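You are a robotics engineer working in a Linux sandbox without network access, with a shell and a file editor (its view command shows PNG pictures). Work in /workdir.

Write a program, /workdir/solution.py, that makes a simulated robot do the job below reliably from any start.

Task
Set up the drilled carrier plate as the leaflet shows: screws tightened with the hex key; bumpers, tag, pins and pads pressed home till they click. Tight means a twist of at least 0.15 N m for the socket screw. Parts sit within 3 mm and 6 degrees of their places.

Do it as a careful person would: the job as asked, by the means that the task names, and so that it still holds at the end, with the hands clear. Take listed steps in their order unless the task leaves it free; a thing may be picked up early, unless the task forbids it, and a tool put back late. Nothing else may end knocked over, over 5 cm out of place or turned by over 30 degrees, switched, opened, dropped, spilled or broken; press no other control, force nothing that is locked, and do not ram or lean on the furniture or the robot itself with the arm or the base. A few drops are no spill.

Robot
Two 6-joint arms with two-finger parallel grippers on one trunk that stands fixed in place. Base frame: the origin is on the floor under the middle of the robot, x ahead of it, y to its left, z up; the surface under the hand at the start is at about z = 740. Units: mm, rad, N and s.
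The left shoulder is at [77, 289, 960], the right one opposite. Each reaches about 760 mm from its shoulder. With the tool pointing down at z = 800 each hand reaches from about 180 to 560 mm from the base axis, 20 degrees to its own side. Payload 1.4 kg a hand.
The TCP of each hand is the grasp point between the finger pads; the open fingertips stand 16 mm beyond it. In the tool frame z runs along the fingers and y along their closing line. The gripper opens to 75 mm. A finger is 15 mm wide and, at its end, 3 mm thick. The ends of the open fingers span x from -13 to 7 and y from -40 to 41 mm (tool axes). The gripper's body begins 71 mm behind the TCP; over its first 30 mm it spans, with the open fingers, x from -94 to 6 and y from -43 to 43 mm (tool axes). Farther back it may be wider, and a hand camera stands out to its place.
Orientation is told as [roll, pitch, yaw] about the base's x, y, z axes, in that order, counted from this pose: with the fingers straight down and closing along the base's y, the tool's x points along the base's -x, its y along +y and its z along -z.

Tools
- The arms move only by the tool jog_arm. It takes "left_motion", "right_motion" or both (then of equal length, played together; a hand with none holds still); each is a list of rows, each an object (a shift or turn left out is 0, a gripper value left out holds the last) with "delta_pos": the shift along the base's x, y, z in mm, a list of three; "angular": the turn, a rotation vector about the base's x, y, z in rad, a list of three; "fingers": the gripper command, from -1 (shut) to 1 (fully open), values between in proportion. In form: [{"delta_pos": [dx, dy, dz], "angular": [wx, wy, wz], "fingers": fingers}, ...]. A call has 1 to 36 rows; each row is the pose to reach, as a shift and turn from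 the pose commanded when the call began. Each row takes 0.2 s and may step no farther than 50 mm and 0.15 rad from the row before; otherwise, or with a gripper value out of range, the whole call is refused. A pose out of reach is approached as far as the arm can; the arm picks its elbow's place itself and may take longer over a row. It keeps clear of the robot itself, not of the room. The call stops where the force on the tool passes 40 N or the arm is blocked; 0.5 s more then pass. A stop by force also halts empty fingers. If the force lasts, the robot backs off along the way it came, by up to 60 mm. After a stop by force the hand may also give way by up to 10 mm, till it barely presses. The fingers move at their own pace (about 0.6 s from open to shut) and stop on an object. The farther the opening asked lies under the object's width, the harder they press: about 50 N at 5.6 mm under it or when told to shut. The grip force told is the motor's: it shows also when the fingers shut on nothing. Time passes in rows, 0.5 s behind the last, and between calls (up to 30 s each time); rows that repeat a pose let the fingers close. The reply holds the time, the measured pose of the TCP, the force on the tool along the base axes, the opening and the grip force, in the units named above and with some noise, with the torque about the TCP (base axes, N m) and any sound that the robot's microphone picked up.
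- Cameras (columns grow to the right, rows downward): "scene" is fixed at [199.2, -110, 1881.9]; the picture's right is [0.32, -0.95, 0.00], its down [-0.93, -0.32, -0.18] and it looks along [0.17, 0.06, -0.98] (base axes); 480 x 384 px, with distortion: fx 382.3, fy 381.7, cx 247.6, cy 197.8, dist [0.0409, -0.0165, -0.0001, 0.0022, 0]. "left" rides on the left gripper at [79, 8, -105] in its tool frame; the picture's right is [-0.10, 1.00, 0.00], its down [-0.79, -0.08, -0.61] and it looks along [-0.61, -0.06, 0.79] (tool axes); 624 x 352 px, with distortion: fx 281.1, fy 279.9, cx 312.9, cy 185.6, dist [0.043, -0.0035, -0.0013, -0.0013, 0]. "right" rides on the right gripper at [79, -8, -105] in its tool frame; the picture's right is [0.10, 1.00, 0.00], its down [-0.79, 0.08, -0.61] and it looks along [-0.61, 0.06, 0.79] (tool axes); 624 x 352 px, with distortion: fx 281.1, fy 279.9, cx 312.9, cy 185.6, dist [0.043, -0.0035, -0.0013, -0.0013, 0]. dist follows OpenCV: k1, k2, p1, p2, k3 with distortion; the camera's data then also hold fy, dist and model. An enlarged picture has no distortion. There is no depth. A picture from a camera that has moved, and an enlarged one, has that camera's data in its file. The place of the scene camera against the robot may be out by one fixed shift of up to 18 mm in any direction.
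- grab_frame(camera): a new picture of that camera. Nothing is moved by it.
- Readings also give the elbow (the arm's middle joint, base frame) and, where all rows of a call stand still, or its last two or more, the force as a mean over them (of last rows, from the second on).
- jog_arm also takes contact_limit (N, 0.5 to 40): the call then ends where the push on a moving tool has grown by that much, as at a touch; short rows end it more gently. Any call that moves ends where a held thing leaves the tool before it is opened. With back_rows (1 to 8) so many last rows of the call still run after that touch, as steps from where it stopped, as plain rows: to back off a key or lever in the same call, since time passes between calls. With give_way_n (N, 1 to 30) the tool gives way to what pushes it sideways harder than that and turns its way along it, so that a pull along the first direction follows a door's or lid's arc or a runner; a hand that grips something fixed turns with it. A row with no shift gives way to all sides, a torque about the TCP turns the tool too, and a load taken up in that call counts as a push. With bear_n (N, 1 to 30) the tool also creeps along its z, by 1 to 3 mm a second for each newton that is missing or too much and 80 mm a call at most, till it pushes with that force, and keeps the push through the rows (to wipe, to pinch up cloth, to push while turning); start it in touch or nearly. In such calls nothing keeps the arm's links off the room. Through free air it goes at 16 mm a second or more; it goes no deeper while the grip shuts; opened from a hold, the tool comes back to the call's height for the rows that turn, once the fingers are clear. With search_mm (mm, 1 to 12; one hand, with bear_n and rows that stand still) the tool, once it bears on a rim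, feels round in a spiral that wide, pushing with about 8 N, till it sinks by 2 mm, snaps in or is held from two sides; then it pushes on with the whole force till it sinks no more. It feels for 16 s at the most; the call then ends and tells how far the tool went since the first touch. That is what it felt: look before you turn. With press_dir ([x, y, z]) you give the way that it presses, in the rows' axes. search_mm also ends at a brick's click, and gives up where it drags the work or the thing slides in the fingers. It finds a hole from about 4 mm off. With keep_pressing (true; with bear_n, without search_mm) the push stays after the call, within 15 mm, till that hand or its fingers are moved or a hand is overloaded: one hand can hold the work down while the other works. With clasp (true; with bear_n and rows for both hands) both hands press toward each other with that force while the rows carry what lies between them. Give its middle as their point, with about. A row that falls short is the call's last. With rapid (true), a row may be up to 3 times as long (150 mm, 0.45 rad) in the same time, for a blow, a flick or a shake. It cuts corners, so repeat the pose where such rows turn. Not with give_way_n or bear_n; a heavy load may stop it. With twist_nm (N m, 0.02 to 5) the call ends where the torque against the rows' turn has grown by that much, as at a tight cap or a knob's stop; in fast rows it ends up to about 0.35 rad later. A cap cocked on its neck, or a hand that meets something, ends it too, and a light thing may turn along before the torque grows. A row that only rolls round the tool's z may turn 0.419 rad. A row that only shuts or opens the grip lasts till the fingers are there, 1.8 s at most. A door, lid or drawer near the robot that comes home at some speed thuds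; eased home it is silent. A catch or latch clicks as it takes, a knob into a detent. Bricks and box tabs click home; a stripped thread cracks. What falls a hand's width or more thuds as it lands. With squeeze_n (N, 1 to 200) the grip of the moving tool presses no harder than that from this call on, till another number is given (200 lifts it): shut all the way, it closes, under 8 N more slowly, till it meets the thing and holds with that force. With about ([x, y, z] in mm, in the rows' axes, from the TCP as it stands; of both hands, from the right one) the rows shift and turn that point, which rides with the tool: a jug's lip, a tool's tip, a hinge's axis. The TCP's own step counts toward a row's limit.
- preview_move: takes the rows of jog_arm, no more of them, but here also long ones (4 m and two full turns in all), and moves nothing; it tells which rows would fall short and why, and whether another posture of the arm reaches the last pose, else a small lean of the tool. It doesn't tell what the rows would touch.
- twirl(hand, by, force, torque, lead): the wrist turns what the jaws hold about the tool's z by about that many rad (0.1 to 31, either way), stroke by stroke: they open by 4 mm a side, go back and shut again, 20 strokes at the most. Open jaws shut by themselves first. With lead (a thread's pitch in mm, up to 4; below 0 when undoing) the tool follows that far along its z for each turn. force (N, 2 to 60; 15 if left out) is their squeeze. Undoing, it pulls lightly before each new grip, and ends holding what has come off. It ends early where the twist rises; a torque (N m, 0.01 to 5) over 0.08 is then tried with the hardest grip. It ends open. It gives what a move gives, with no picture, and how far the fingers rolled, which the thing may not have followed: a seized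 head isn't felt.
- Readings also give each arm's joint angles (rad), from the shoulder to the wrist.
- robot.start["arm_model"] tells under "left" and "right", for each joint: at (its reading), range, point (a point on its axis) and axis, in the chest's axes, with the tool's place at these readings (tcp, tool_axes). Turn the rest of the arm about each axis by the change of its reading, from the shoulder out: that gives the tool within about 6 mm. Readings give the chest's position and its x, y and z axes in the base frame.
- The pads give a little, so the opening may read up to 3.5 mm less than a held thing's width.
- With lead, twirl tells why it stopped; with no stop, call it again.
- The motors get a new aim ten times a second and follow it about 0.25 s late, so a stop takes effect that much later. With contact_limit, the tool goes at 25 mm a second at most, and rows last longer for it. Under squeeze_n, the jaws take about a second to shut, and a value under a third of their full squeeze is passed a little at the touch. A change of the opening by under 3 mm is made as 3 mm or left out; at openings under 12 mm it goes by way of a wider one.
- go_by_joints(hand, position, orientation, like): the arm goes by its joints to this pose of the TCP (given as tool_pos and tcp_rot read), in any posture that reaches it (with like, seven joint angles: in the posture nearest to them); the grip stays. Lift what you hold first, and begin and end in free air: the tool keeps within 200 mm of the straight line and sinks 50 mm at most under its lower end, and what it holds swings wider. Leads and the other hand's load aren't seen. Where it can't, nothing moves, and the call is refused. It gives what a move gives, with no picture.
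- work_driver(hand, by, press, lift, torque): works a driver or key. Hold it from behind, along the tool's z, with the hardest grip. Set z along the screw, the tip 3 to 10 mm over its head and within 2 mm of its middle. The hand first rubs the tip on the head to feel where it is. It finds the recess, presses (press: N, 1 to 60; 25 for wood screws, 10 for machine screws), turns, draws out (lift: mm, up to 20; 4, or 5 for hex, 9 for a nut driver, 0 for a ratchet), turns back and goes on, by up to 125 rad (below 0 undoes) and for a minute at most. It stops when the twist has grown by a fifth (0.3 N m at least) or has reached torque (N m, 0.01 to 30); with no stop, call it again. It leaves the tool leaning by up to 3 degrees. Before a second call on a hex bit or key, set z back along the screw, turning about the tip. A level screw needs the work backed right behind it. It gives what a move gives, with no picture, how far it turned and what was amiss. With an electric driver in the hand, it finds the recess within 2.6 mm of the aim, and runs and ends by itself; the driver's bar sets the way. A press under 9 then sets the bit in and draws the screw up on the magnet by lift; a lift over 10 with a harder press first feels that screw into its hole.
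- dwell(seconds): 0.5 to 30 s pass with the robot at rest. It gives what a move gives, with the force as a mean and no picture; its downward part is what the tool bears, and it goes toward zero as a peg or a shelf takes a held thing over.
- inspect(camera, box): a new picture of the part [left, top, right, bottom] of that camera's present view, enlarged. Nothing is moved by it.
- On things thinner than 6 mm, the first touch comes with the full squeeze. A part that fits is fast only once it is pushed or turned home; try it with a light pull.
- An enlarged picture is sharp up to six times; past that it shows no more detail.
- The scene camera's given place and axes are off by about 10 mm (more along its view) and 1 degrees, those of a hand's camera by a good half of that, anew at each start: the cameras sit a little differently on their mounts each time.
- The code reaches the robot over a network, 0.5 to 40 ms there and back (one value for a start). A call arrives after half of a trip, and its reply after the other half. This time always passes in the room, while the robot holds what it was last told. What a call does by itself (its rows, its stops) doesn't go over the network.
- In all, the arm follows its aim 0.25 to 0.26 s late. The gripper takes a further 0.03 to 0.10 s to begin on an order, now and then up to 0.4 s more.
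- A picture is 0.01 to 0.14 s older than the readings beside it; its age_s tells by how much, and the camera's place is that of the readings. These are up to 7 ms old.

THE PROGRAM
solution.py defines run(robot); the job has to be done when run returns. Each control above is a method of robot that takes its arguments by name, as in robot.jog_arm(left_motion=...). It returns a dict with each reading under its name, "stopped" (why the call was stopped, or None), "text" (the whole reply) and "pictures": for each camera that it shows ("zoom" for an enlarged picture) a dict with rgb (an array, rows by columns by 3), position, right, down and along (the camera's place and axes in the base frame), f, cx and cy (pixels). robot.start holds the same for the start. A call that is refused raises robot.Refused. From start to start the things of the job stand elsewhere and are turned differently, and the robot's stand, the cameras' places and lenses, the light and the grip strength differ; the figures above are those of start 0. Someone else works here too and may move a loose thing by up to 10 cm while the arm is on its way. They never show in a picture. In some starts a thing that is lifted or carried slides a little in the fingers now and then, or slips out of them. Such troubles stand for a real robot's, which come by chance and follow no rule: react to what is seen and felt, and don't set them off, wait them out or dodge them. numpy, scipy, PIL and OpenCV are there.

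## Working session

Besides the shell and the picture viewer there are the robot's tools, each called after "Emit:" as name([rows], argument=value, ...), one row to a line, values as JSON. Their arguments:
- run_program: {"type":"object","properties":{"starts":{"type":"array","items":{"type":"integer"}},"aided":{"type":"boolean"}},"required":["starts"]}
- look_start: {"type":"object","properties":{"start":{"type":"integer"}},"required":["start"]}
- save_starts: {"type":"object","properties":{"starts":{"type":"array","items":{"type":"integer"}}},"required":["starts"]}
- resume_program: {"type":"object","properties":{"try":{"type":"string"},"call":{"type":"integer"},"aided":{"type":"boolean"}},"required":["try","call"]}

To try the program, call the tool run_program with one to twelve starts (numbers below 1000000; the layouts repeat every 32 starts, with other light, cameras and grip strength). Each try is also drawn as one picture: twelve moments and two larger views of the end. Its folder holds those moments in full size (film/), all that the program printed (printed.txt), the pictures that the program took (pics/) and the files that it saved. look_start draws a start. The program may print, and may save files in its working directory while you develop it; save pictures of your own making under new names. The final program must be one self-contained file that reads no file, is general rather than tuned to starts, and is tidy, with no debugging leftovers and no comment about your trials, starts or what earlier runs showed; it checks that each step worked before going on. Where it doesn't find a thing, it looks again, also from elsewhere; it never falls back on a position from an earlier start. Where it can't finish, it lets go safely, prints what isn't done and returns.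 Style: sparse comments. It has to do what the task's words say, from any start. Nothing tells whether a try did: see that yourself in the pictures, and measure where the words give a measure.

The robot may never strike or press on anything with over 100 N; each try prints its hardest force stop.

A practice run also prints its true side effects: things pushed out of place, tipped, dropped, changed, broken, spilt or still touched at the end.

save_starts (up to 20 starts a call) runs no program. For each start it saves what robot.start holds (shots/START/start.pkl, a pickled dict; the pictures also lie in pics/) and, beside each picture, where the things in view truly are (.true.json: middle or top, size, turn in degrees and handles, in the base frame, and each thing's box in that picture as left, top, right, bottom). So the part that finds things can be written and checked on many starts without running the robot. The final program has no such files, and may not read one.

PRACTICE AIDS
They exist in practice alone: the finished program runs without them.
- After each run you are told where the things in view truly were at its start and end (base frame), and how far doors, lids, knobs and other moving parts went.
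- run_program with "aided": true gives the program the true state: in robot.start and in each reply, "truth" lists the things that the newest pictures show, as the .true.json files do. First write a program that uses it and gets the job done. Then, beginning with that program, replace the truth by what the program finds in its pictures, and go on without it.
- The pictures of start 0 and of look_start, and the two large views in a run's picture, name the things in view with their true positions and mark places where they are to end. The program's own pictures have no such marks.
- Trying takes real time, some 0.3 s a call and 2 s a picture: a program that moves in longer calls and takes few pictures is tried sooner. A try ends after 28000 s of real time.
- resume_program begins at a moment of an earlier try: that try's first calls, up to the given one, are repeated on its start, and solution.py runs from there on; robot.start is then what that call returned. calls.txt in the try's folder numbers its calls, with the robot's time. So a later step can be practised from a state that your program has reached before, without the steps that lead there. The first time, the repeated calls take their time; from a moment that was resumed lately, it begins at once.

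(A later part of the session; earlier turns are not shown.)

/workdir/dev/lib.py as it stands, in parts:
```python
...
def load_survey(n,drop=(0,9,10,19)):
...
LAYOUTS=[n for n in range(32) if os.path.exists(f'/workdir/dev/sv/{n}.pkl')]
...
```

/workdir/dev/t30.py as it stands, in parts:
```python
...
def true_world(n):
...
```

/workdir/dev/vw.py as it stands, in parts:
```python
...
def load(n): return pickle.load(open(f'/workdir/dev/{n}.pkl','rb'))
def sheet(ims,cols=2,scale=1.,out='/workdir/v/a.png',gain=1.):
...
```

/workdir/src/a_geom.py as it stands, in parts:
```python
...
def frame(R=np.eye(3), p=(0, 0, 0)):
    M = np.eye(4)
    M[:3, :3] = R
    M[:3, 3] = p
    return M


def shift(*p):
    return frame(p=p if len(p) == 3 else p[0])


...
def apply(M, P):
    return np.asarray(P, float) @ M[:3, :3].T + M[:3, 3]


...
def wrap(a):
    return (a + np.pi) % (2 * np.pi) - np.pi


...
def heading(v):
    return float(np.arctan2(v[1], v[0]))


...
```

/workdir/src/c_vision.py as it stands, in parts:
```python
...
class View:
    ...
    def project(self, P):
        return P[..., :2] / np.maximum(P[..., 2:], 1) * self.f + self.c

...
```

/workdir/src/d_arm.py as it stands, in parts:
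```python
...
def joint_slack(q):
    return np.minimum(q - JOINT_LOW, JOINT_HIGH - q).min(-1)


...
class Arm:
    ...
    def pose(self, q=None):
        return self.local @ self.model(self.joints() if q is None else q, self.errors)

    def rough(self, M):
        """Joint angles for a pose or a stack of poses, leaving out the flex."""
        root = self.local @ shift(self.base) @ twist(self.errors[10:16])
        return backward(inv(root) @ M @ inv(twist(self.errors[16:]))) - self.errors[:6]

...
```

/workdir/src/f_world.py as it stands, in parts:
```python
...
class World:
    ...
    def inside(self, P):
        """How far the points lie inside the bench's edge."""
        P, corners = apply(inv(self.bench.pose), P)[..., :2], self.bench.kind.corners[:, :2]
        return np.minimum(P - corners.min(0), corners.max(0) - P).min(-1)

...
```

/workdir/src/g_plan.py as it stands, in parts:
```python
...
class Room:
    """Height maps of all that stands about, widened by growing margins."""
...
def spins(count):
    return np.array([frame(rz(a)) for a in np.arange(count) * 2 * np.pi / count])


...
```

```bash
cd /workdir; cat src/f_world.py
```

```text
# ---------------------------------------------------------------- finding the things

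class Thing:
    def __init__(self, kind, pose, fill=1.0, edges=1.0):
        self.kind, self.pose, self.shape = kind, pose, kind.shape
        self.home, self.fill, self.edges = False, fill, edges

    def middle(self):
        return apply(self.pose, self.shape.middle)


def placed(kind, x):
    """Rotations and origins for rows of x: the middle's place, the yaw and the tilt."""
    R = Rotation.from_euler('ZY', x[:, 3:]).as_matrix()
    return R, x[:, :3] - R @ kind.shape.middle


def pose_of(kind, x):
    R, origin = placed(kind, x[None])
    return frame(R[0], origin[0])


class Guess:
    def __init__(self, kind, chosen, gain, area, x):
        self.kind, self.chosen, self.gain, self.area, self.x, self.pose = kind, chosen, gain, area, x, pose_of(kind, x)


class Evidence:
    """For one colour, how much each pixel of the views speaks for (+) or against (-) a thing of that colour."""

    def __init__(self, world, views, colour, known):
        self.views, self.maps, self.lenses = views, [], []
        taken = np.max([COLOURS[name] for name in (colour, 'black', 'green', 'orange', 'brass', 'red')], axis=0)
        table = np.int8(100 * (COLOURS[colour] + taken - 1)) | 1
        for view in views:
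            votes = table.take(view.tones)
            if colour == 'steel':
                votes[(votes > 0) & (cv2.morphologyEx(np.uint8(votes > -50), cv2.MORPH_OPEN, np.ones((5, 5), np.uint8)) == 0)] = -1
            votes[world.blind(view, colour, known)] = 0
            self.maps.append(np.pad(votes, 1))
            K = np.array([[view.f[0], 0, view.c[0] + 1.5], [0, view.f[1], view.c[1] + 1.5], [0, 0, 1]])
            self.lenses.append(np.float32(K @ inv(view.pose)[:3]))

    def read(self, i, P):
        lens, votes = self.lenses[i], self.maps[i]
        u, v, depth = lens[:, :3] @ np.float32(P).reshape(-1, 3).T + lens[:, 3:]
        depth = np.maximum(depth, 1)
        u, v = np.int32((u / depth).clip(0, votes.shape[1] - 1)), np.int32((v / depth).clip(0, votes.shape[0] - 1))
        return votes.take(v * votes.shape[1] + u).reshape(P.shape[:-1]) * np.float32(0.01)

    def mean(self, P):
        votes = np.array([self.read(i, P) for i in range(len(self.views))])
        return votes.sum(0) / ((votes != 0).sum(0) + 0.5)

    def rate(self, kind, x, chosen):
        """The area of outline that speaks for each guess, and the area that can be judged at all."""
        R, origin = placed(kind, x)
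        middles, normals = kind.painted.skin
        P = np.float32(middles @ R.transpose(0, 2, 1) + origin[:, None])
        gain, area = np.zeros((2, len(x)))
        for i in chosen:
            ray = self.views[i].pose[:3, 3] - x[:, :3]
            facing = np.maximum((unit(ray)[:, None] @ R)[:, 0] @ normals.T, 0) * np.minimum(1, 350 / norm(ray, axis=1))[:, None] ** 2
            votes = self.read(i, P)
            gain, area = gain + (facing * votes).sum(1), area + (facing * (votes != 0)).sum(1)
        return gain, area

    def near(self, point, most=9):
        around = point + box(-12, 12, -12, 12, 0, 20)
        worth = [np.mean(self.read(i, around) != 0) / norm(view.pose[:3, 3] - point) for i, view in enumerate(self.views)]
        return [i for i in np.argsort(worth)[::-1][:most] if worth[i] > 0]

    def search(self, kind, x, spread, chosen, rounds=6, count=50):
        rng, spread = np.random.default_rng(0), np.array(spread, float)
        for _ in range(rounds):
            tries = x + spread * rng.standard_normal((count, 5))
            tries[0] = x
            gain, area = self.rate(kind, tries, chosen)
            order = np.argsort(-gain)
            x = tries[order[0]]
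            off = tries[order[:7]] - x
            off[:, 3] = wrap(off[:, 3])
            spread = np.minimum(spread, 0.7 * np.sqrt(np.mean(off ** 2, axis=0)) + 0.25 * spread)
        return gain[order[0]], area[order[0]], x

    def explain(self, thing):
        for view, votes in zip(self.views, self.maps):
            votes[np.pad(view.outline(thing.shape, thing.pose, 2), 1) & (votes > 0)] = 0


class World:
    """What is known to stand on the bench."""

    def __init__(self, plate, views):
        self.plate, self.things, self.bench = plate, [], None
        grid = np.mgrid[100:1100:10, -900:900:10, TABLE:TABLE + 1].transpose(1, 2, 3, 0)[:, :, 0]
        wood = np.uint8(Evidence(self, views, 'wood', []).mean(grid) > 0.2)
        _, labels, stats, _ = cv2.connectedComponentsWithStats(cv2.morphologyEx(wood, cv2.MORPH_OPEN, np.ones((3, 3), np.uint8)))
        top = apply(inv(plate), grid[np.isin(labels, 1 + np.flatnonzero(stats[1:, 4] > 300))])
        low, high = np.percentile(top, (0.2, 99.8), axis=0)
        self.bench = Thing(Kind('bench', 'wood', 1, Shape().add_solid(box(low[0] - 5, high[0] + 5, low[1] - 5, high[1] + 5, -1, 0))),
                           level(plate, TABLE))
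        for kind in (LEAFLET, TRAY, RACK, BLOCK):
            self.things += self.find_fixture(views, kind)

    def grid(self, step):
        low, high = self.bench.kind.corners.min(0), self.bench.kind.corners.max(0)
        return apply(self.bench.pose, np.mgrid[low[0]:high[0]:step, low[1]:high[1]:step, 0:1].transpose(1, 2, 3, 0)[:, :, 0])

    def all(self, *kinds):
        return [thing for thing in self.things if thing.kind in kinds]

    def floor(self, P):
        z = np.full(P.shape[:-1], TABLE)
        for shape, pose, top in [(PLATE, self.plate, PLATE_TOP)] + [(thing.shape, thing.pose, TABLE + thing.kind.height - (thing.kind is TRAY))
                                                                    for thing in self.all(TRAY, RACK, BLOCK)]:
            z[(abs(apply(inv(pose), P)[..., :2]) < shape.hulls[0].max(0)[:2]).all(-1)] = top
        return z

    def inside(self, P):
        """How far the points lie inside the bench's edge."""
        P, corners = apply(inv(self.bench.pose), P)[..., :2], self.bench.kind.corners[:, :2]
        return np.minimum(P - corners.min(0), corners.max(0) - P).min(-1)

    def over_hole(self, kind, point):
        holes = [apply(thing.pose, (x, y, 0)) for thing in self.all(RACK) for x, y, _ in RACK_HOLES]
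        return any(norm((hole - point)[:2]) < 18 for hole in (holes if kind is not KEY else [thing.middle() for thing in self.all(BLOCK)]))

    def blind(self, view, colour, known):
        """The pixels that say nothing about a loose thing of this colour."""
        mask = view.outline(view.hand, view.tool, 1.5)
        if self.bench and colour != 'red':
            mask |= ~view.outline(self.bench.shape, self.bench.pose)
        if colour in ('steel', 'pale', 'red', 'wood'):
            mask |= view.outline(PLATE, self.plate, 4)
        for thing in known:
            if thing.kind in (LEAFLET, KEY) or thing.kind.colour in (colour, 'black' * (colour == 'steel')):
                mask |= view.outline(thing.shape, thing.pose, 6 if thing.kind is LEAFLET else 2.5)
        return mask

    def blockers(self, *without):
        """A function that lists what may hide an edge in a view."""
        solid = [(PLATE, self.plate, -0.3)] + [(thing.shape, thing.pose, -0.3 if thing.kind in (TRAY, RACK, BLOCK) else 0.5)
                                               for thing in self.things if thing not in without]
        return lambda view: own_hand(view) + solid

    def refine(self, kind, pose, views, doubt, free=False):
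        """Fit a resting thing's edges to the views; the doubt is that of its place on the floor."""
        middle = apply(pose, kind.shape.middle)
        turn = 1e-3 if kind.round and abs(pose[2, 2]) > 0.999 else 0.1
        sigma = [doubt] * 3 + [0.15] * 3 if free else [doubt, doubt, 0.05, 1e-3, 1e-3, turn]
        return fit(kind.shape, pose, [(view, view.pose) for view in views], sigma, shift(middle), self.blockers(), colour=kind.colour)

    def find_fixture(self, views, kind):
        evidence, spots = Evidence(self, views, kind.colour, self.things), self.grid(22).reshape(-1, 3)
        z = TABLE + kind.height / 2
        spots = spots[np.argsort(-evidence.mean(spots * (1, 1, 0) + (0, 0, min(z, TABLE + 30))))[:len(spots) // 5]]
        x = np.c_[spots[:, :2], np.tile((z, heading(self.plate[:3, 0]), 0), (len(spots), 1))]
        x = x[np.argmax(evidence.rate(kind, x, range(0, len(views), 2))[0])]
        gain, area, x = evidence.search(kind, x, (15, 15, 0, 0.25, 0), range(len(views)), 8)
        if gain < 0.35 * area or area < 2000:
            return []
        chosen = [views[i] for i in evidence.near(x[:3] * (1, 1, 0) + (-70 * (kind is LEAFLET), 0, TABLE), 8)]
        rough = max((self.refine(kind, pose_of(kind, x) @ shift(back, 0, 0), chosen, 12 if back else 5)
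                     for back in ((20, 40, 60) if kind is LEAFLET else (0,))), key=lambda found: found.score)
        return [Thing(kind, self.refine(kind, rough.pose, chosen, 2).pose)]

    def guesses(self, evidence, kind, seed):
        """The ways in which such a thing may rest near the seed, by the colours."""
        chosen, options = evidence.near(seed), []
        floors = np.unique(self.floor(seed + box(-9, 9, -9, 9, 0, 0)))
        for tilt in kind.rests:
            lift = -((kind.corners - kind.shape.middle) @ ry(tilt)[2]).min()
            for z in floors if tilt or not kind.stub or not self.over_hole(kind, seed) else [floors.max() - kind.stub]:
                turn = 0 if kind.round and np.sin(tilt) < 0.01 else 2
                reach = 6 + 0.3 * kind.height * np.sin(tilt)
                found = evidence.search(kind, np.r_[seed[:2], z + lift, 0, tilt], (reach, reach, 0, turn, 0), chosen, 4, 30 + 50 * turn)
                for flip in np.arange(0, 6, np.pi / (2 if kind is GUIDE else 1))[:4 if turn else 1] if found[0] > 0.05 * found[1] else ():
                    options.append(Guess(kind, chosen, *evidence.search(kind, found[2] + (0, 0, 0, flip, 0), (3, 3, 0, 0.1 * turn, 0), chosen, 4, 30)))
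        best = max(options, key=lambda guess: guess.gain, default=None)
        if best and kind.stub > 12 and kind is not KEY and best.gain < 0.7 * best.area:
            options.append(Guess(kind, chosen, *evidence.search(kind, np.r_[best.x[:4], 0.9], (8, 8, 6, 2, 0.5), chosen, 9, 150)))
        return options

    def judge(self, evidence, guesses):
        """The guess whose edges and colours fit best."""
        top = max([guess.gain for guess in guesses], default=0)
        rivals = sorted((guess for guess in guesses if guess.gain > max(0.62 * top, 0.2 * guess.area)), key=lambda guess: -guess.gain)[:6]
        for guess in rivals:
            usual = guess.x[4] in guess.kind.rests
            found = self.refine(guess.kind, guess.pose, [evidence.views[i] for i in guess.chosen[:4]], 2.5, not usual)
            guess.pose, guess.edges = found.pose, found.score
            guess.worth = (0.1 + found.score) * np.sqrt(guess.gain) * (1 if guess.x[4] == guess.kind.rests[0] else 0.93 if usual else 0.85)
        return max(rivals, key=lambda guess: guess.worth, default=None)

    def detect(self, views, kinds, known, around=None, reach=np.inf):
        """The things of these kinds, all of one colour, that the views show apart from the known ones."""
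        evidence, grid = Evidence(self, views, kinds[0].colour, known), self.grid(4)
        inside = np.ones(grid.shape[:2], bool) if around is None else norm(grid[..., :2] - around[:2], axis=2) < reach
        grid[inside, 2] = self.floor(grid[inside])
        heights = (8, 57) if KEY in kinds else (5, 16)
        heat = np.full(inside.shape, -1, np.float32)
        heat[inside] = np.max([evidence.mean(grid[inside] + (0, 0, z)) for z in heights], axis=0)
        heat = cv2.GaussianBlur(heat, (0, 0), 0.7)
        found, doubtful = [], []

        def wanted(kind):
            return sum(thing.kind is kind for thing in known + found) < kind.count

        def accept(guess, least):
            kind = guess.kind
            enough = guess.area > 0.1 * min(len(views), 3) * norm(kind.painted.skin[1], axis=1).sum()
            if wanted(kind) and enough and evidence.rate(kind, guess.x[None], guess.chosen)[0][0] > least * guess.area:
                found.append(Thing(kind, guess.pose, guess.gain / guess.area, guess.edges))
                evidence.explain(found[-1])
                return True

        for _ in range(6 * sum(kind.count for kind in kinds) + 4):
            peak = np.unravel_index(np.argmax(heat), heat.shape)
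            if heat[peak] < 0 or not any(map(wanted, kinds)):
                break
            heat[norm(grid[..., :2] - grid[peak][:2], axis=2) < 22] = -1
            if evidence.mean(grid[peak] + np.outer(heights, EZ)).max() > 0:
                best = self.judge(evidence, [guess for kind in filter(wanted, kinds) for guess in self.guesses(evidence, kind, grid[peak])])
                if best and not (best.edges > 0.3 and accept(best, 0.62)):
                    doubtful.append(best)
        for guess in sorted(doubtful, key=lambda guess: -guess.worth):
            accept(guess, 0.3)
        return found

    def coverage(self, view, P):
        uv = view.project(apply(inv(view.pose), P))
        shown = view.inside(uv, 8)
        shown[shown] = ~view.outline(view.hand, view.tool, 3)[tuple(np.int32(uv[shown]).T[::-1])]
        for thing in self.all(LEAFLET, BLOCK):
            shown &= ~thing.shape.hides(apply(inv(thing.pose), view.pose[:3, 3]), apply(inv(thing.pose), P), 5)
        return shown * np.minimum(1.5, (330 / norm(P - view.pose[:3, 3], axis=1)) ** 2)

    def missing(self):
        return [kind for kind in (KEY, *PARTS) for _ in range(kind.count - len(self.all(kind)))]

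    def find_missing(self, views, kinds=(KEY, *PARTS)):
        for colour in ('red', 'orange', 'green', 'brass', 'black', 'steel'):
            missing = [kind for kind in kinds if kind.colour == colour and len(self.all(kind)) < kind.count]
            if missing:
                self.things += self.detect(views, missing, self.things)
```

```bash
cd /workdir; cat dev/t30.py; ls dev/*.pkl dev/ck | head -60; cat src/e_plate.py | head -20
```

```text
from lib import *
def true_world(n):
    arms,views,d=load_survey(n);plate=d['plate'];G=gauge(plate)
    K={k.name:k for k in (LEAFLET,TRAY,RACK,BLOCK,KEY,*PARTS)}
    W=World.__new__(World);W.plate=plate;W.things=[]
    W.bench=Thing(Kind('bench','wood',1,Shape().add_solid(box(-213,482,-615,606,-1,0))),level(plate,TABLE))
    seen=[Thing(K[k],p) for k,p in pickle.load(open(f'/workdir/dev/sv/things{n}.pkl','rb'))]
    for t in truth(n):
        k=TRUE[t['name']];tilt=np.radians(t['tilt']);c=apply(G,t['centre']);yaw=np.radians(t['yaw'])
        near=[x for x in seen if x.kind is k and norm(x.middle()-c)<12]
        if t['tilt']>20 and near: yaw=heading(near[0].pose[:3,2]) if abs(near[0].pose[2,2])<.95 else 0
        R,o=placed(k,np.r_[c,yaw,tilt][None]);th=Thing(k,frame(R[0],o[0]))
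        if t['tilt']<5 and k is not THIN_PIN: th.pose[2,3]=W0(th.pose[2,3])
        W.things.append(th)
    for x in seen:
        if len(W.all(x.kind))<x.kind.count and all(norm(x.middle()-y.middle())>15 or x.kind in (LEAFLET,TRAY,RACK,BLOCK,KEY) for y in W.things): W.things.append(x)
    for a in arms: a.held=None
    return W,arms
W0=lambda z:min((740,748,750,760,768),key=lambda f:abs(f-z))
def lean(g): return round(np.degrees(np.arctan2(-g[2,0],-g[2,2])))
if __name__=='__main__':
  for n in [int(a) for a in sys.argv[1:]] or LAYOUTS:
    W,arms=true_world(n);t0=time.time();out=[]
    for step in make_steps(W):
        while step:
            kind=step[0].kind;seats=[s for s in step if s.kind is kind]
            th=[t for t in W.all(kind) if not t.home]
            plans=[(p,t) for t in th[:1] for p in [plan_route(W,arms,t,seats)] if p]
            if not plans:
                out.append(f"NONE({kind.name} {th and th[0].middle().round()} t{th and np.degrees(angle(th[0].pose[:3,2],EZ)).round()})");seat=seats[0];t=th and th[0]
            else:
                (cost,legs,seat,tool),t=min(plans,key=lambda p:p[0][0])
                if len(legs)>2 or cost>7.5 or (abs(lean(legs[0].grasp))>46 and kind not in (SCREW,THICK_PIN)): out.append(kind.name.split()[-1][:5]+':'+''.join(('^' if l.aloft else '_')+l.arm.name[0]+str(lean(l.grasp)) for l in legs)+f'={cost:.0f}')
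            step.remove(seat)
            if t: t.pose=seat.pose;t.home=True
    print(n,W.plate[:2,3].round(),f'{time.time()-t0:.0f}s',' '.join(out),flush=True)
dev/colours.pkl
dev/ex1.pkl
dev/ex2_0.pkl
dev/ex2_3.pkl
dev/ex2_30.pkl
dev/ex3_0.pkl
dev/ex3_1.pkl
dev/ex3_2.pkl
dev/ex3_30.pkl
dev/ex4_0.pkl
dev/ex4_19.pkl
dev/ex4_6.pkl
dev/ex4r_0.pkl
dev/ex4r_19.pkl
dev/ex4r_6.pkl
dev/flex.pkl
dev/hand.pkl
dev/ins0.pkl
dev/ins0b.pkl
dev/ins8b.pkl
dev/lands0.pkl
dev/lands8.pkl
dev/pairs0.pkl
dev/plates.pkl
dev/t1.pkl
dev/t11.pkl

dev/ck:
0_209.1.pkl
0_240.7.pkl
0_311.1.pkl
0_370.8.pkl
0_429.5.pkl
0_496.1.pkl
8_185.9.pkl

# ---------------------------------------------------------------- finding the plate

TABLE = 740.0
PLATE_TOP = TABLE + PLATE_HEIGHT


def level(M, z):
    return frame(rz(heading(M[:3, 0])), (M[0, 3], M[1, 3], z))


def own_hand(view):
    return [(view.hand, view.tool, 2)]


def plate_pivot(view, plate):
    """The middle of the part of the plate that the view shows."""
    rows = visible_edges(PLATE, plate, view, view.pose, own_hand(view))
    return shift(rows[:, :3].mean(0)) if len(rows) > 120 else None
```

```bash
cd /workdir; export OMP_NUM_THREADS=1 OPENBLAS_NUM_THREADS=1; cat > dev/t60.py <<'E'
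from t30 import *
def run_len(good):
    if good.all(): return 360
    g=np.r_[good,good];best=c=0
    for x in g: c=c+1 if x else 0;best=max(best,c)
    return max(best-1,0)*5
for n in LAYOUTS:
    W,arms=true_world(n);key=W.all(KEY)[0];room=Room(W,key)
    L=arms[0];out=[]
    rel=inv(W.plate)@key.pose
    pick={}
    for across in (0,1):
      for th in (0,15,25,35,45):
        R=rz(across*np.pi/2)@ry(-np.radians(th))@DOWN;g=frame(R,(KEY_LENGTH-9)*EZ-10*R[:,2])
        T=np.array([key.pose@frame(rz(a))@g for a in (0,np.pi)])
        s=np.minimum(joint_slack(L.rough(T)),joint_slack(L.rough(shift(0,0,45)@T)))
        if s.max()>.1: pick.setdefault(across,[]).append(th)
    sc=[]
    for name in ('left','right'):
        P=W.plate@shift(*HOLES[name][:2],22)
        for a in arms:
            r=[]
            for th in (0,15,25,35,45):
                R=ry(-np.radians(th))@DOWN;g=frame(R,(KEY_LENGTH-9)*EZ-10*R[:,2])
                T=P@spins(72)@g
                r.append(run_len((joint_slack(a.rough(T))>.1)&(joint_slack(a.rough(shift(0,0,15)@T))>.05)))
            if a is L or name=='right': sc.append(f'{name[0]}/{a.name[0]} r{norm((P[:3,3]-a.base)[:2]):.0f} {r}')
    print(n,W.plate[:2,3].round(),round(np.degrees(heading(W.plate[:3,0]))),'key r',round(norm((key.pose[:3,3]-L.base)[:2])),'yaw',round(np.degrees(wrap(2*(heading(key.pose[:3,0])-heading(key.pose[:3,3]-L.base)))/2)),{k:v[0] for k,v in pick.items()},*sc)
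E
cd dev; python t60.py
```

```text
0 [458.  39.] -2 key r 497 yaw -3 {0: 15} l/l r422 [230, 220, 205, 185, 175] r/l r554 [0, 0, 55, 110, 125] r/r r447 [100, 220, 200, 185, 175]
2 [504.  45.] -1 key r 598 yaw -17 {0: 35} l/l r463 [50, 200, 180, 170, 170] r/l r585 [0, 0, 0, 70, 100] r/r r492 [20, 165, 165, 165, 160]
4 [458.   5.] 1 key r 509 yaw -1 {0: 15} l/l r429 [230, 220, 205, 190, 180] r/l r583 [0, 0, 0, 75, 105] r/r r438 [230, 215, 195, 185, 175]
5 [544. 101.] 0 key r 631 yaw -1 {0: 45} l/l r488 [30, 180, 170, 170, 165] r/l r586 [0, 0, 0, 70, 105] r/r r556 [0, 0, 50, 110, 125]
6 [399.  95.] 0 key r 502 yaw -29 {0: 15, 1: 15} l/l r348 [235, 215, 205, 195, 180] r/l r475 [45, 195, 180, 170, 165] r/r r430 [230, 215, 205, 195, 180]
7 [505. 140.] -1 key r 642 yaw -1 {0: 45} l/l r449 [75, 220, 195, 185, 175] r/l r529 [0, 0, 115, 135, 145] r/r r541 [0, 0, 90, 125, 135]
8 [548. 101.] 0 key r 623 yaw -36 {0: 45} l/l r492 [20, 160, 165, 165, 160] r/l r588 [0, 0, 0, 70, 100] r/r r559 [0, 0, 35, 105, 125]
9 [404.  50.] 0 key r 444 yaw 5 {0: 0, 1: 0} l/l r365 [235, 215, 205, 195, 180] r/l r512 [0, 100, 145, 155, 155] r/r r409 [230, 215, 205, 195, 185]
10 [392.  94.] -1 key r 495 yaw -9 {0: 15, 1: 0} l/l r342 [235, 215, 205, 190, 175] r/l r471 [55, 210, 180, 175, 170] r/r r424 [230, 220, 210, 195, 180]
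11 [552.  48.] 0 key r 637 yaw -4 {0: 45} l/l r508 [0, 110, 150, 155, 155] r/l r622 [0, 0, 0, 0, 75] r/r r539 [0, 0, 90, 125, 140]
12 [439.   7.] 1 key r 534 yaw -14 {0: 25} l/l r411 [230, 220, 210, 200, 180] r/l r568 [0, 0, 0, 90, 115] r/r r421 [235, 215, 205, 195, 180]
13 [490.  61.] 2 key r 561 yaw -6 {0: 25} l/l r440 [230, 215, 205, 195, 180] r/l r569 [0, 0, 0, 95, 115] r/r r492 [10, 155, 160, 160, 160]
14 [490.  49.] 0 key r 593 yaw -28 {0: 35} l/l r447 [230, 220, 205, 190, 180] r/l r574 [0, 0, 0, 85, 110] r/r r484 [25, 185, 175, 165, 165]
15 [495. 109.] 1 key r 592 yaw -38 {0: 45, 1: 45} l/l r436 [230, 220, 210, 190, 180] r/l r542 [0, 0, 95, 125, 135] r/r r520 [0, 0, 125, 145, 150]
16 [507.  99.] 0 key r 619 yaw -33 {0: 45} l/l r453 [75, 215, 190, 180, 170] r/l r555 [0, 0, 55, 110, 125] r/r r521 [0, 0, 125, 145, 150]
17 [506.  26.] -3 key r 576 yaw 8 {0: 35} l/l r477 [15, 160, 160, 160, 160] r/l r595 [0, 0, 0, 50, 95] r/r r481 [45, 195, 185, 175, 165]
18 [405. 152.] 1 key r 510 yaw -11 {0: 15, 1: 35} l/l r344 [235, 215, 205, 190, 175] r/l r444 [230, 215, 200, 185, 175] r/r r474 [30, 185, 175, 165, 165]
19 [436. 103.] 0 key r 507 yaw -16 {0: 15, 1: 25} l/l r381 [230, 220, 210, 190, 180] r/l r498 [15, 155, 160, 160, 160] r/r r466 [65, 215, 190, 180, 170]
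20 [452. 107.] 1 key r 506 yaw -1 {0: 15} l/l r395 [230, 220, 205, 195, 180] r/l r509 [0, 105, 150, 155, 155] r/r r482 [20, 165, 165, 165, 160]
21 [508.  42.] -1 key r 590 yaw -17 {0: 35} l/l r468 [40, 190, 180, 170, 170] r/l r591 [0, 0, 0, 60, 100] r/r r495 [10, 155, 160, 160, 160]
22 [502.  54.] 0 key r 616 yaw -22 {0: 45} l/l r457 [65, 220, 190, 180, 170] r/l r580 [0, 0, 0, 80, 110] r/r r497 [5, 145, 155, 160, 155]
23 [501.   9.] 1 key r 563 yaw 12 {0: 25} l/l r467 [55, 210, 190, 180, 170] r/l r611 [0, 0, 0, 10, 80] r/r r479 [30, 175, 170, 165, 160]
24 [503.  89.] -1 key r 635 yaw -32 {0: 45} l/l r452 [75, 215, 190, 180, 170] r/l r556 [0, 0, 50, 105, 125] r/r r512 [0, 80, 140, 150, 155]
25 [438.  58.] 1 key r 484 yaw -26 {0: 15, 1: 15} l/l r392 [230, 220, 210, 195, 180] r/l r532 [0, 0, 105, 130, 140] r/r r445 [95, 215, 200, 185, 175]
26 [491.  58.] 1 key r 574 yaw -5 {0: 35} l/l r443 [230, 220, 210, 190, 180] r/l r571 [0, 0, 0, 95, 115] r/r r490 [15, 150, 160, 160, 160]
27 [395. 151.] 0 key r 474 yaw -13 {0: 15, 1: 0} l/l r336 [230, 220, 205, 190, 180] r/l r435 [230, 220, 210, 190, 180] r/r r464 [65, 215, 190, 180, 170]
29 [387.  52.] 1 key r 455 yaw 27 {0: 0, 1: 0} l/l r346 [235, 215, 205, 190, 180] r/l r500 [10, 135, 160, 160, 160] r/r r398 [230, 215, 205, 195, 185]
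30 [449.  45.] -1 key r 514 yaw 24 {0: 15, 1: 25} l/l r410 [230, 220, 205, 195, 180] r/l r545 [0, 0, 85, 120, 135] r/r r443 [230, 220, 210, 190, 180]
31 [457.  53.] 1 key r 579 yaw -3 {0: 35} l/l r413 [230, 220, 210, 190, 180] r/l r548 [0, 0, 75, 120, 130] r/r r457 [55, 205, 185, 175, 165]
```

```bash
cd /workdir/dev; export OMP_NUM_THREADS=1 OPENBLAS_NUM_THREADS=1; cat vw.py; cat > t61.py <<'E'
from lib import *
ims=[]
for n in (0,2,30):
    arms,views,d=load_survey(n)
    key=[p for k,p in pickle.load(open(f'/workdir/dev/sv/things{n}.pkl','rb')) if k=='hex key'][0]
    c=apply(key,(0,0,65))
    vs=sorted([v for v in views if v.inside(v.project(apply(inv(v.pose),c)),45) and apply(inv(v.pose),c)[2]>50],key=lambda v:norm(v.pose[:3,3]-c))[:3]
    for v in vs:
        u=v.project(apply(inv(v.pose),c));r=55*v.f[0]/norm(v.pose[:3,3]-c)*1.3
        im=cv2.getRectSubPix(v.rgb,(int(2*r),int(2*r)),tuple(map(float,u)))
        ims.append(cv2.resize((255*(im/255.)**.6).astype('u1')[::-1,::-1],(360,360),interpolation=cv2.INTER_CUBIC))
sheet(ims,3,1)
E
python t61.py
```

```text
import cv2,numpy as np,pickle
def load(n): return pickle.load(open(f'/workdir/dev/{n}.pkl','rb'))
def sheet(ims,cols=2,scale=1.,out='/workdir/v/a.png',gain=1.):
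    ims=[i['rgb'] if isinstance(i,dict) else i for i in ims]
    ims=[cv2.resize(np.ascontiguousarray(i),None,fx=scale,fy=scale,interpolation=cv2.INTER_CUBIC if scale>1 else cv2.INTER_AREA) for i in ims]
    H=max(i.shape[0] for i in ims);W=max(i.shape[1] for i in ims);rows=-(-len(ims)//cols)
    S=np.zeros((rows*H,cols*W,3),np.uint8)
    for k,i in enumerate(ims):
        if i.ndim==2: i=np.dstack([i]*3)
        S[k//cols*H:k//cols*H+i.shape[0],k%cols*W:k%cols*W+i.shape[1]]=i
    if gain!=1: S=(255*(S/255.)**(1/gain)).astype(np.uint8)
    cv2.imwrite(out,S[...,::-1])
```

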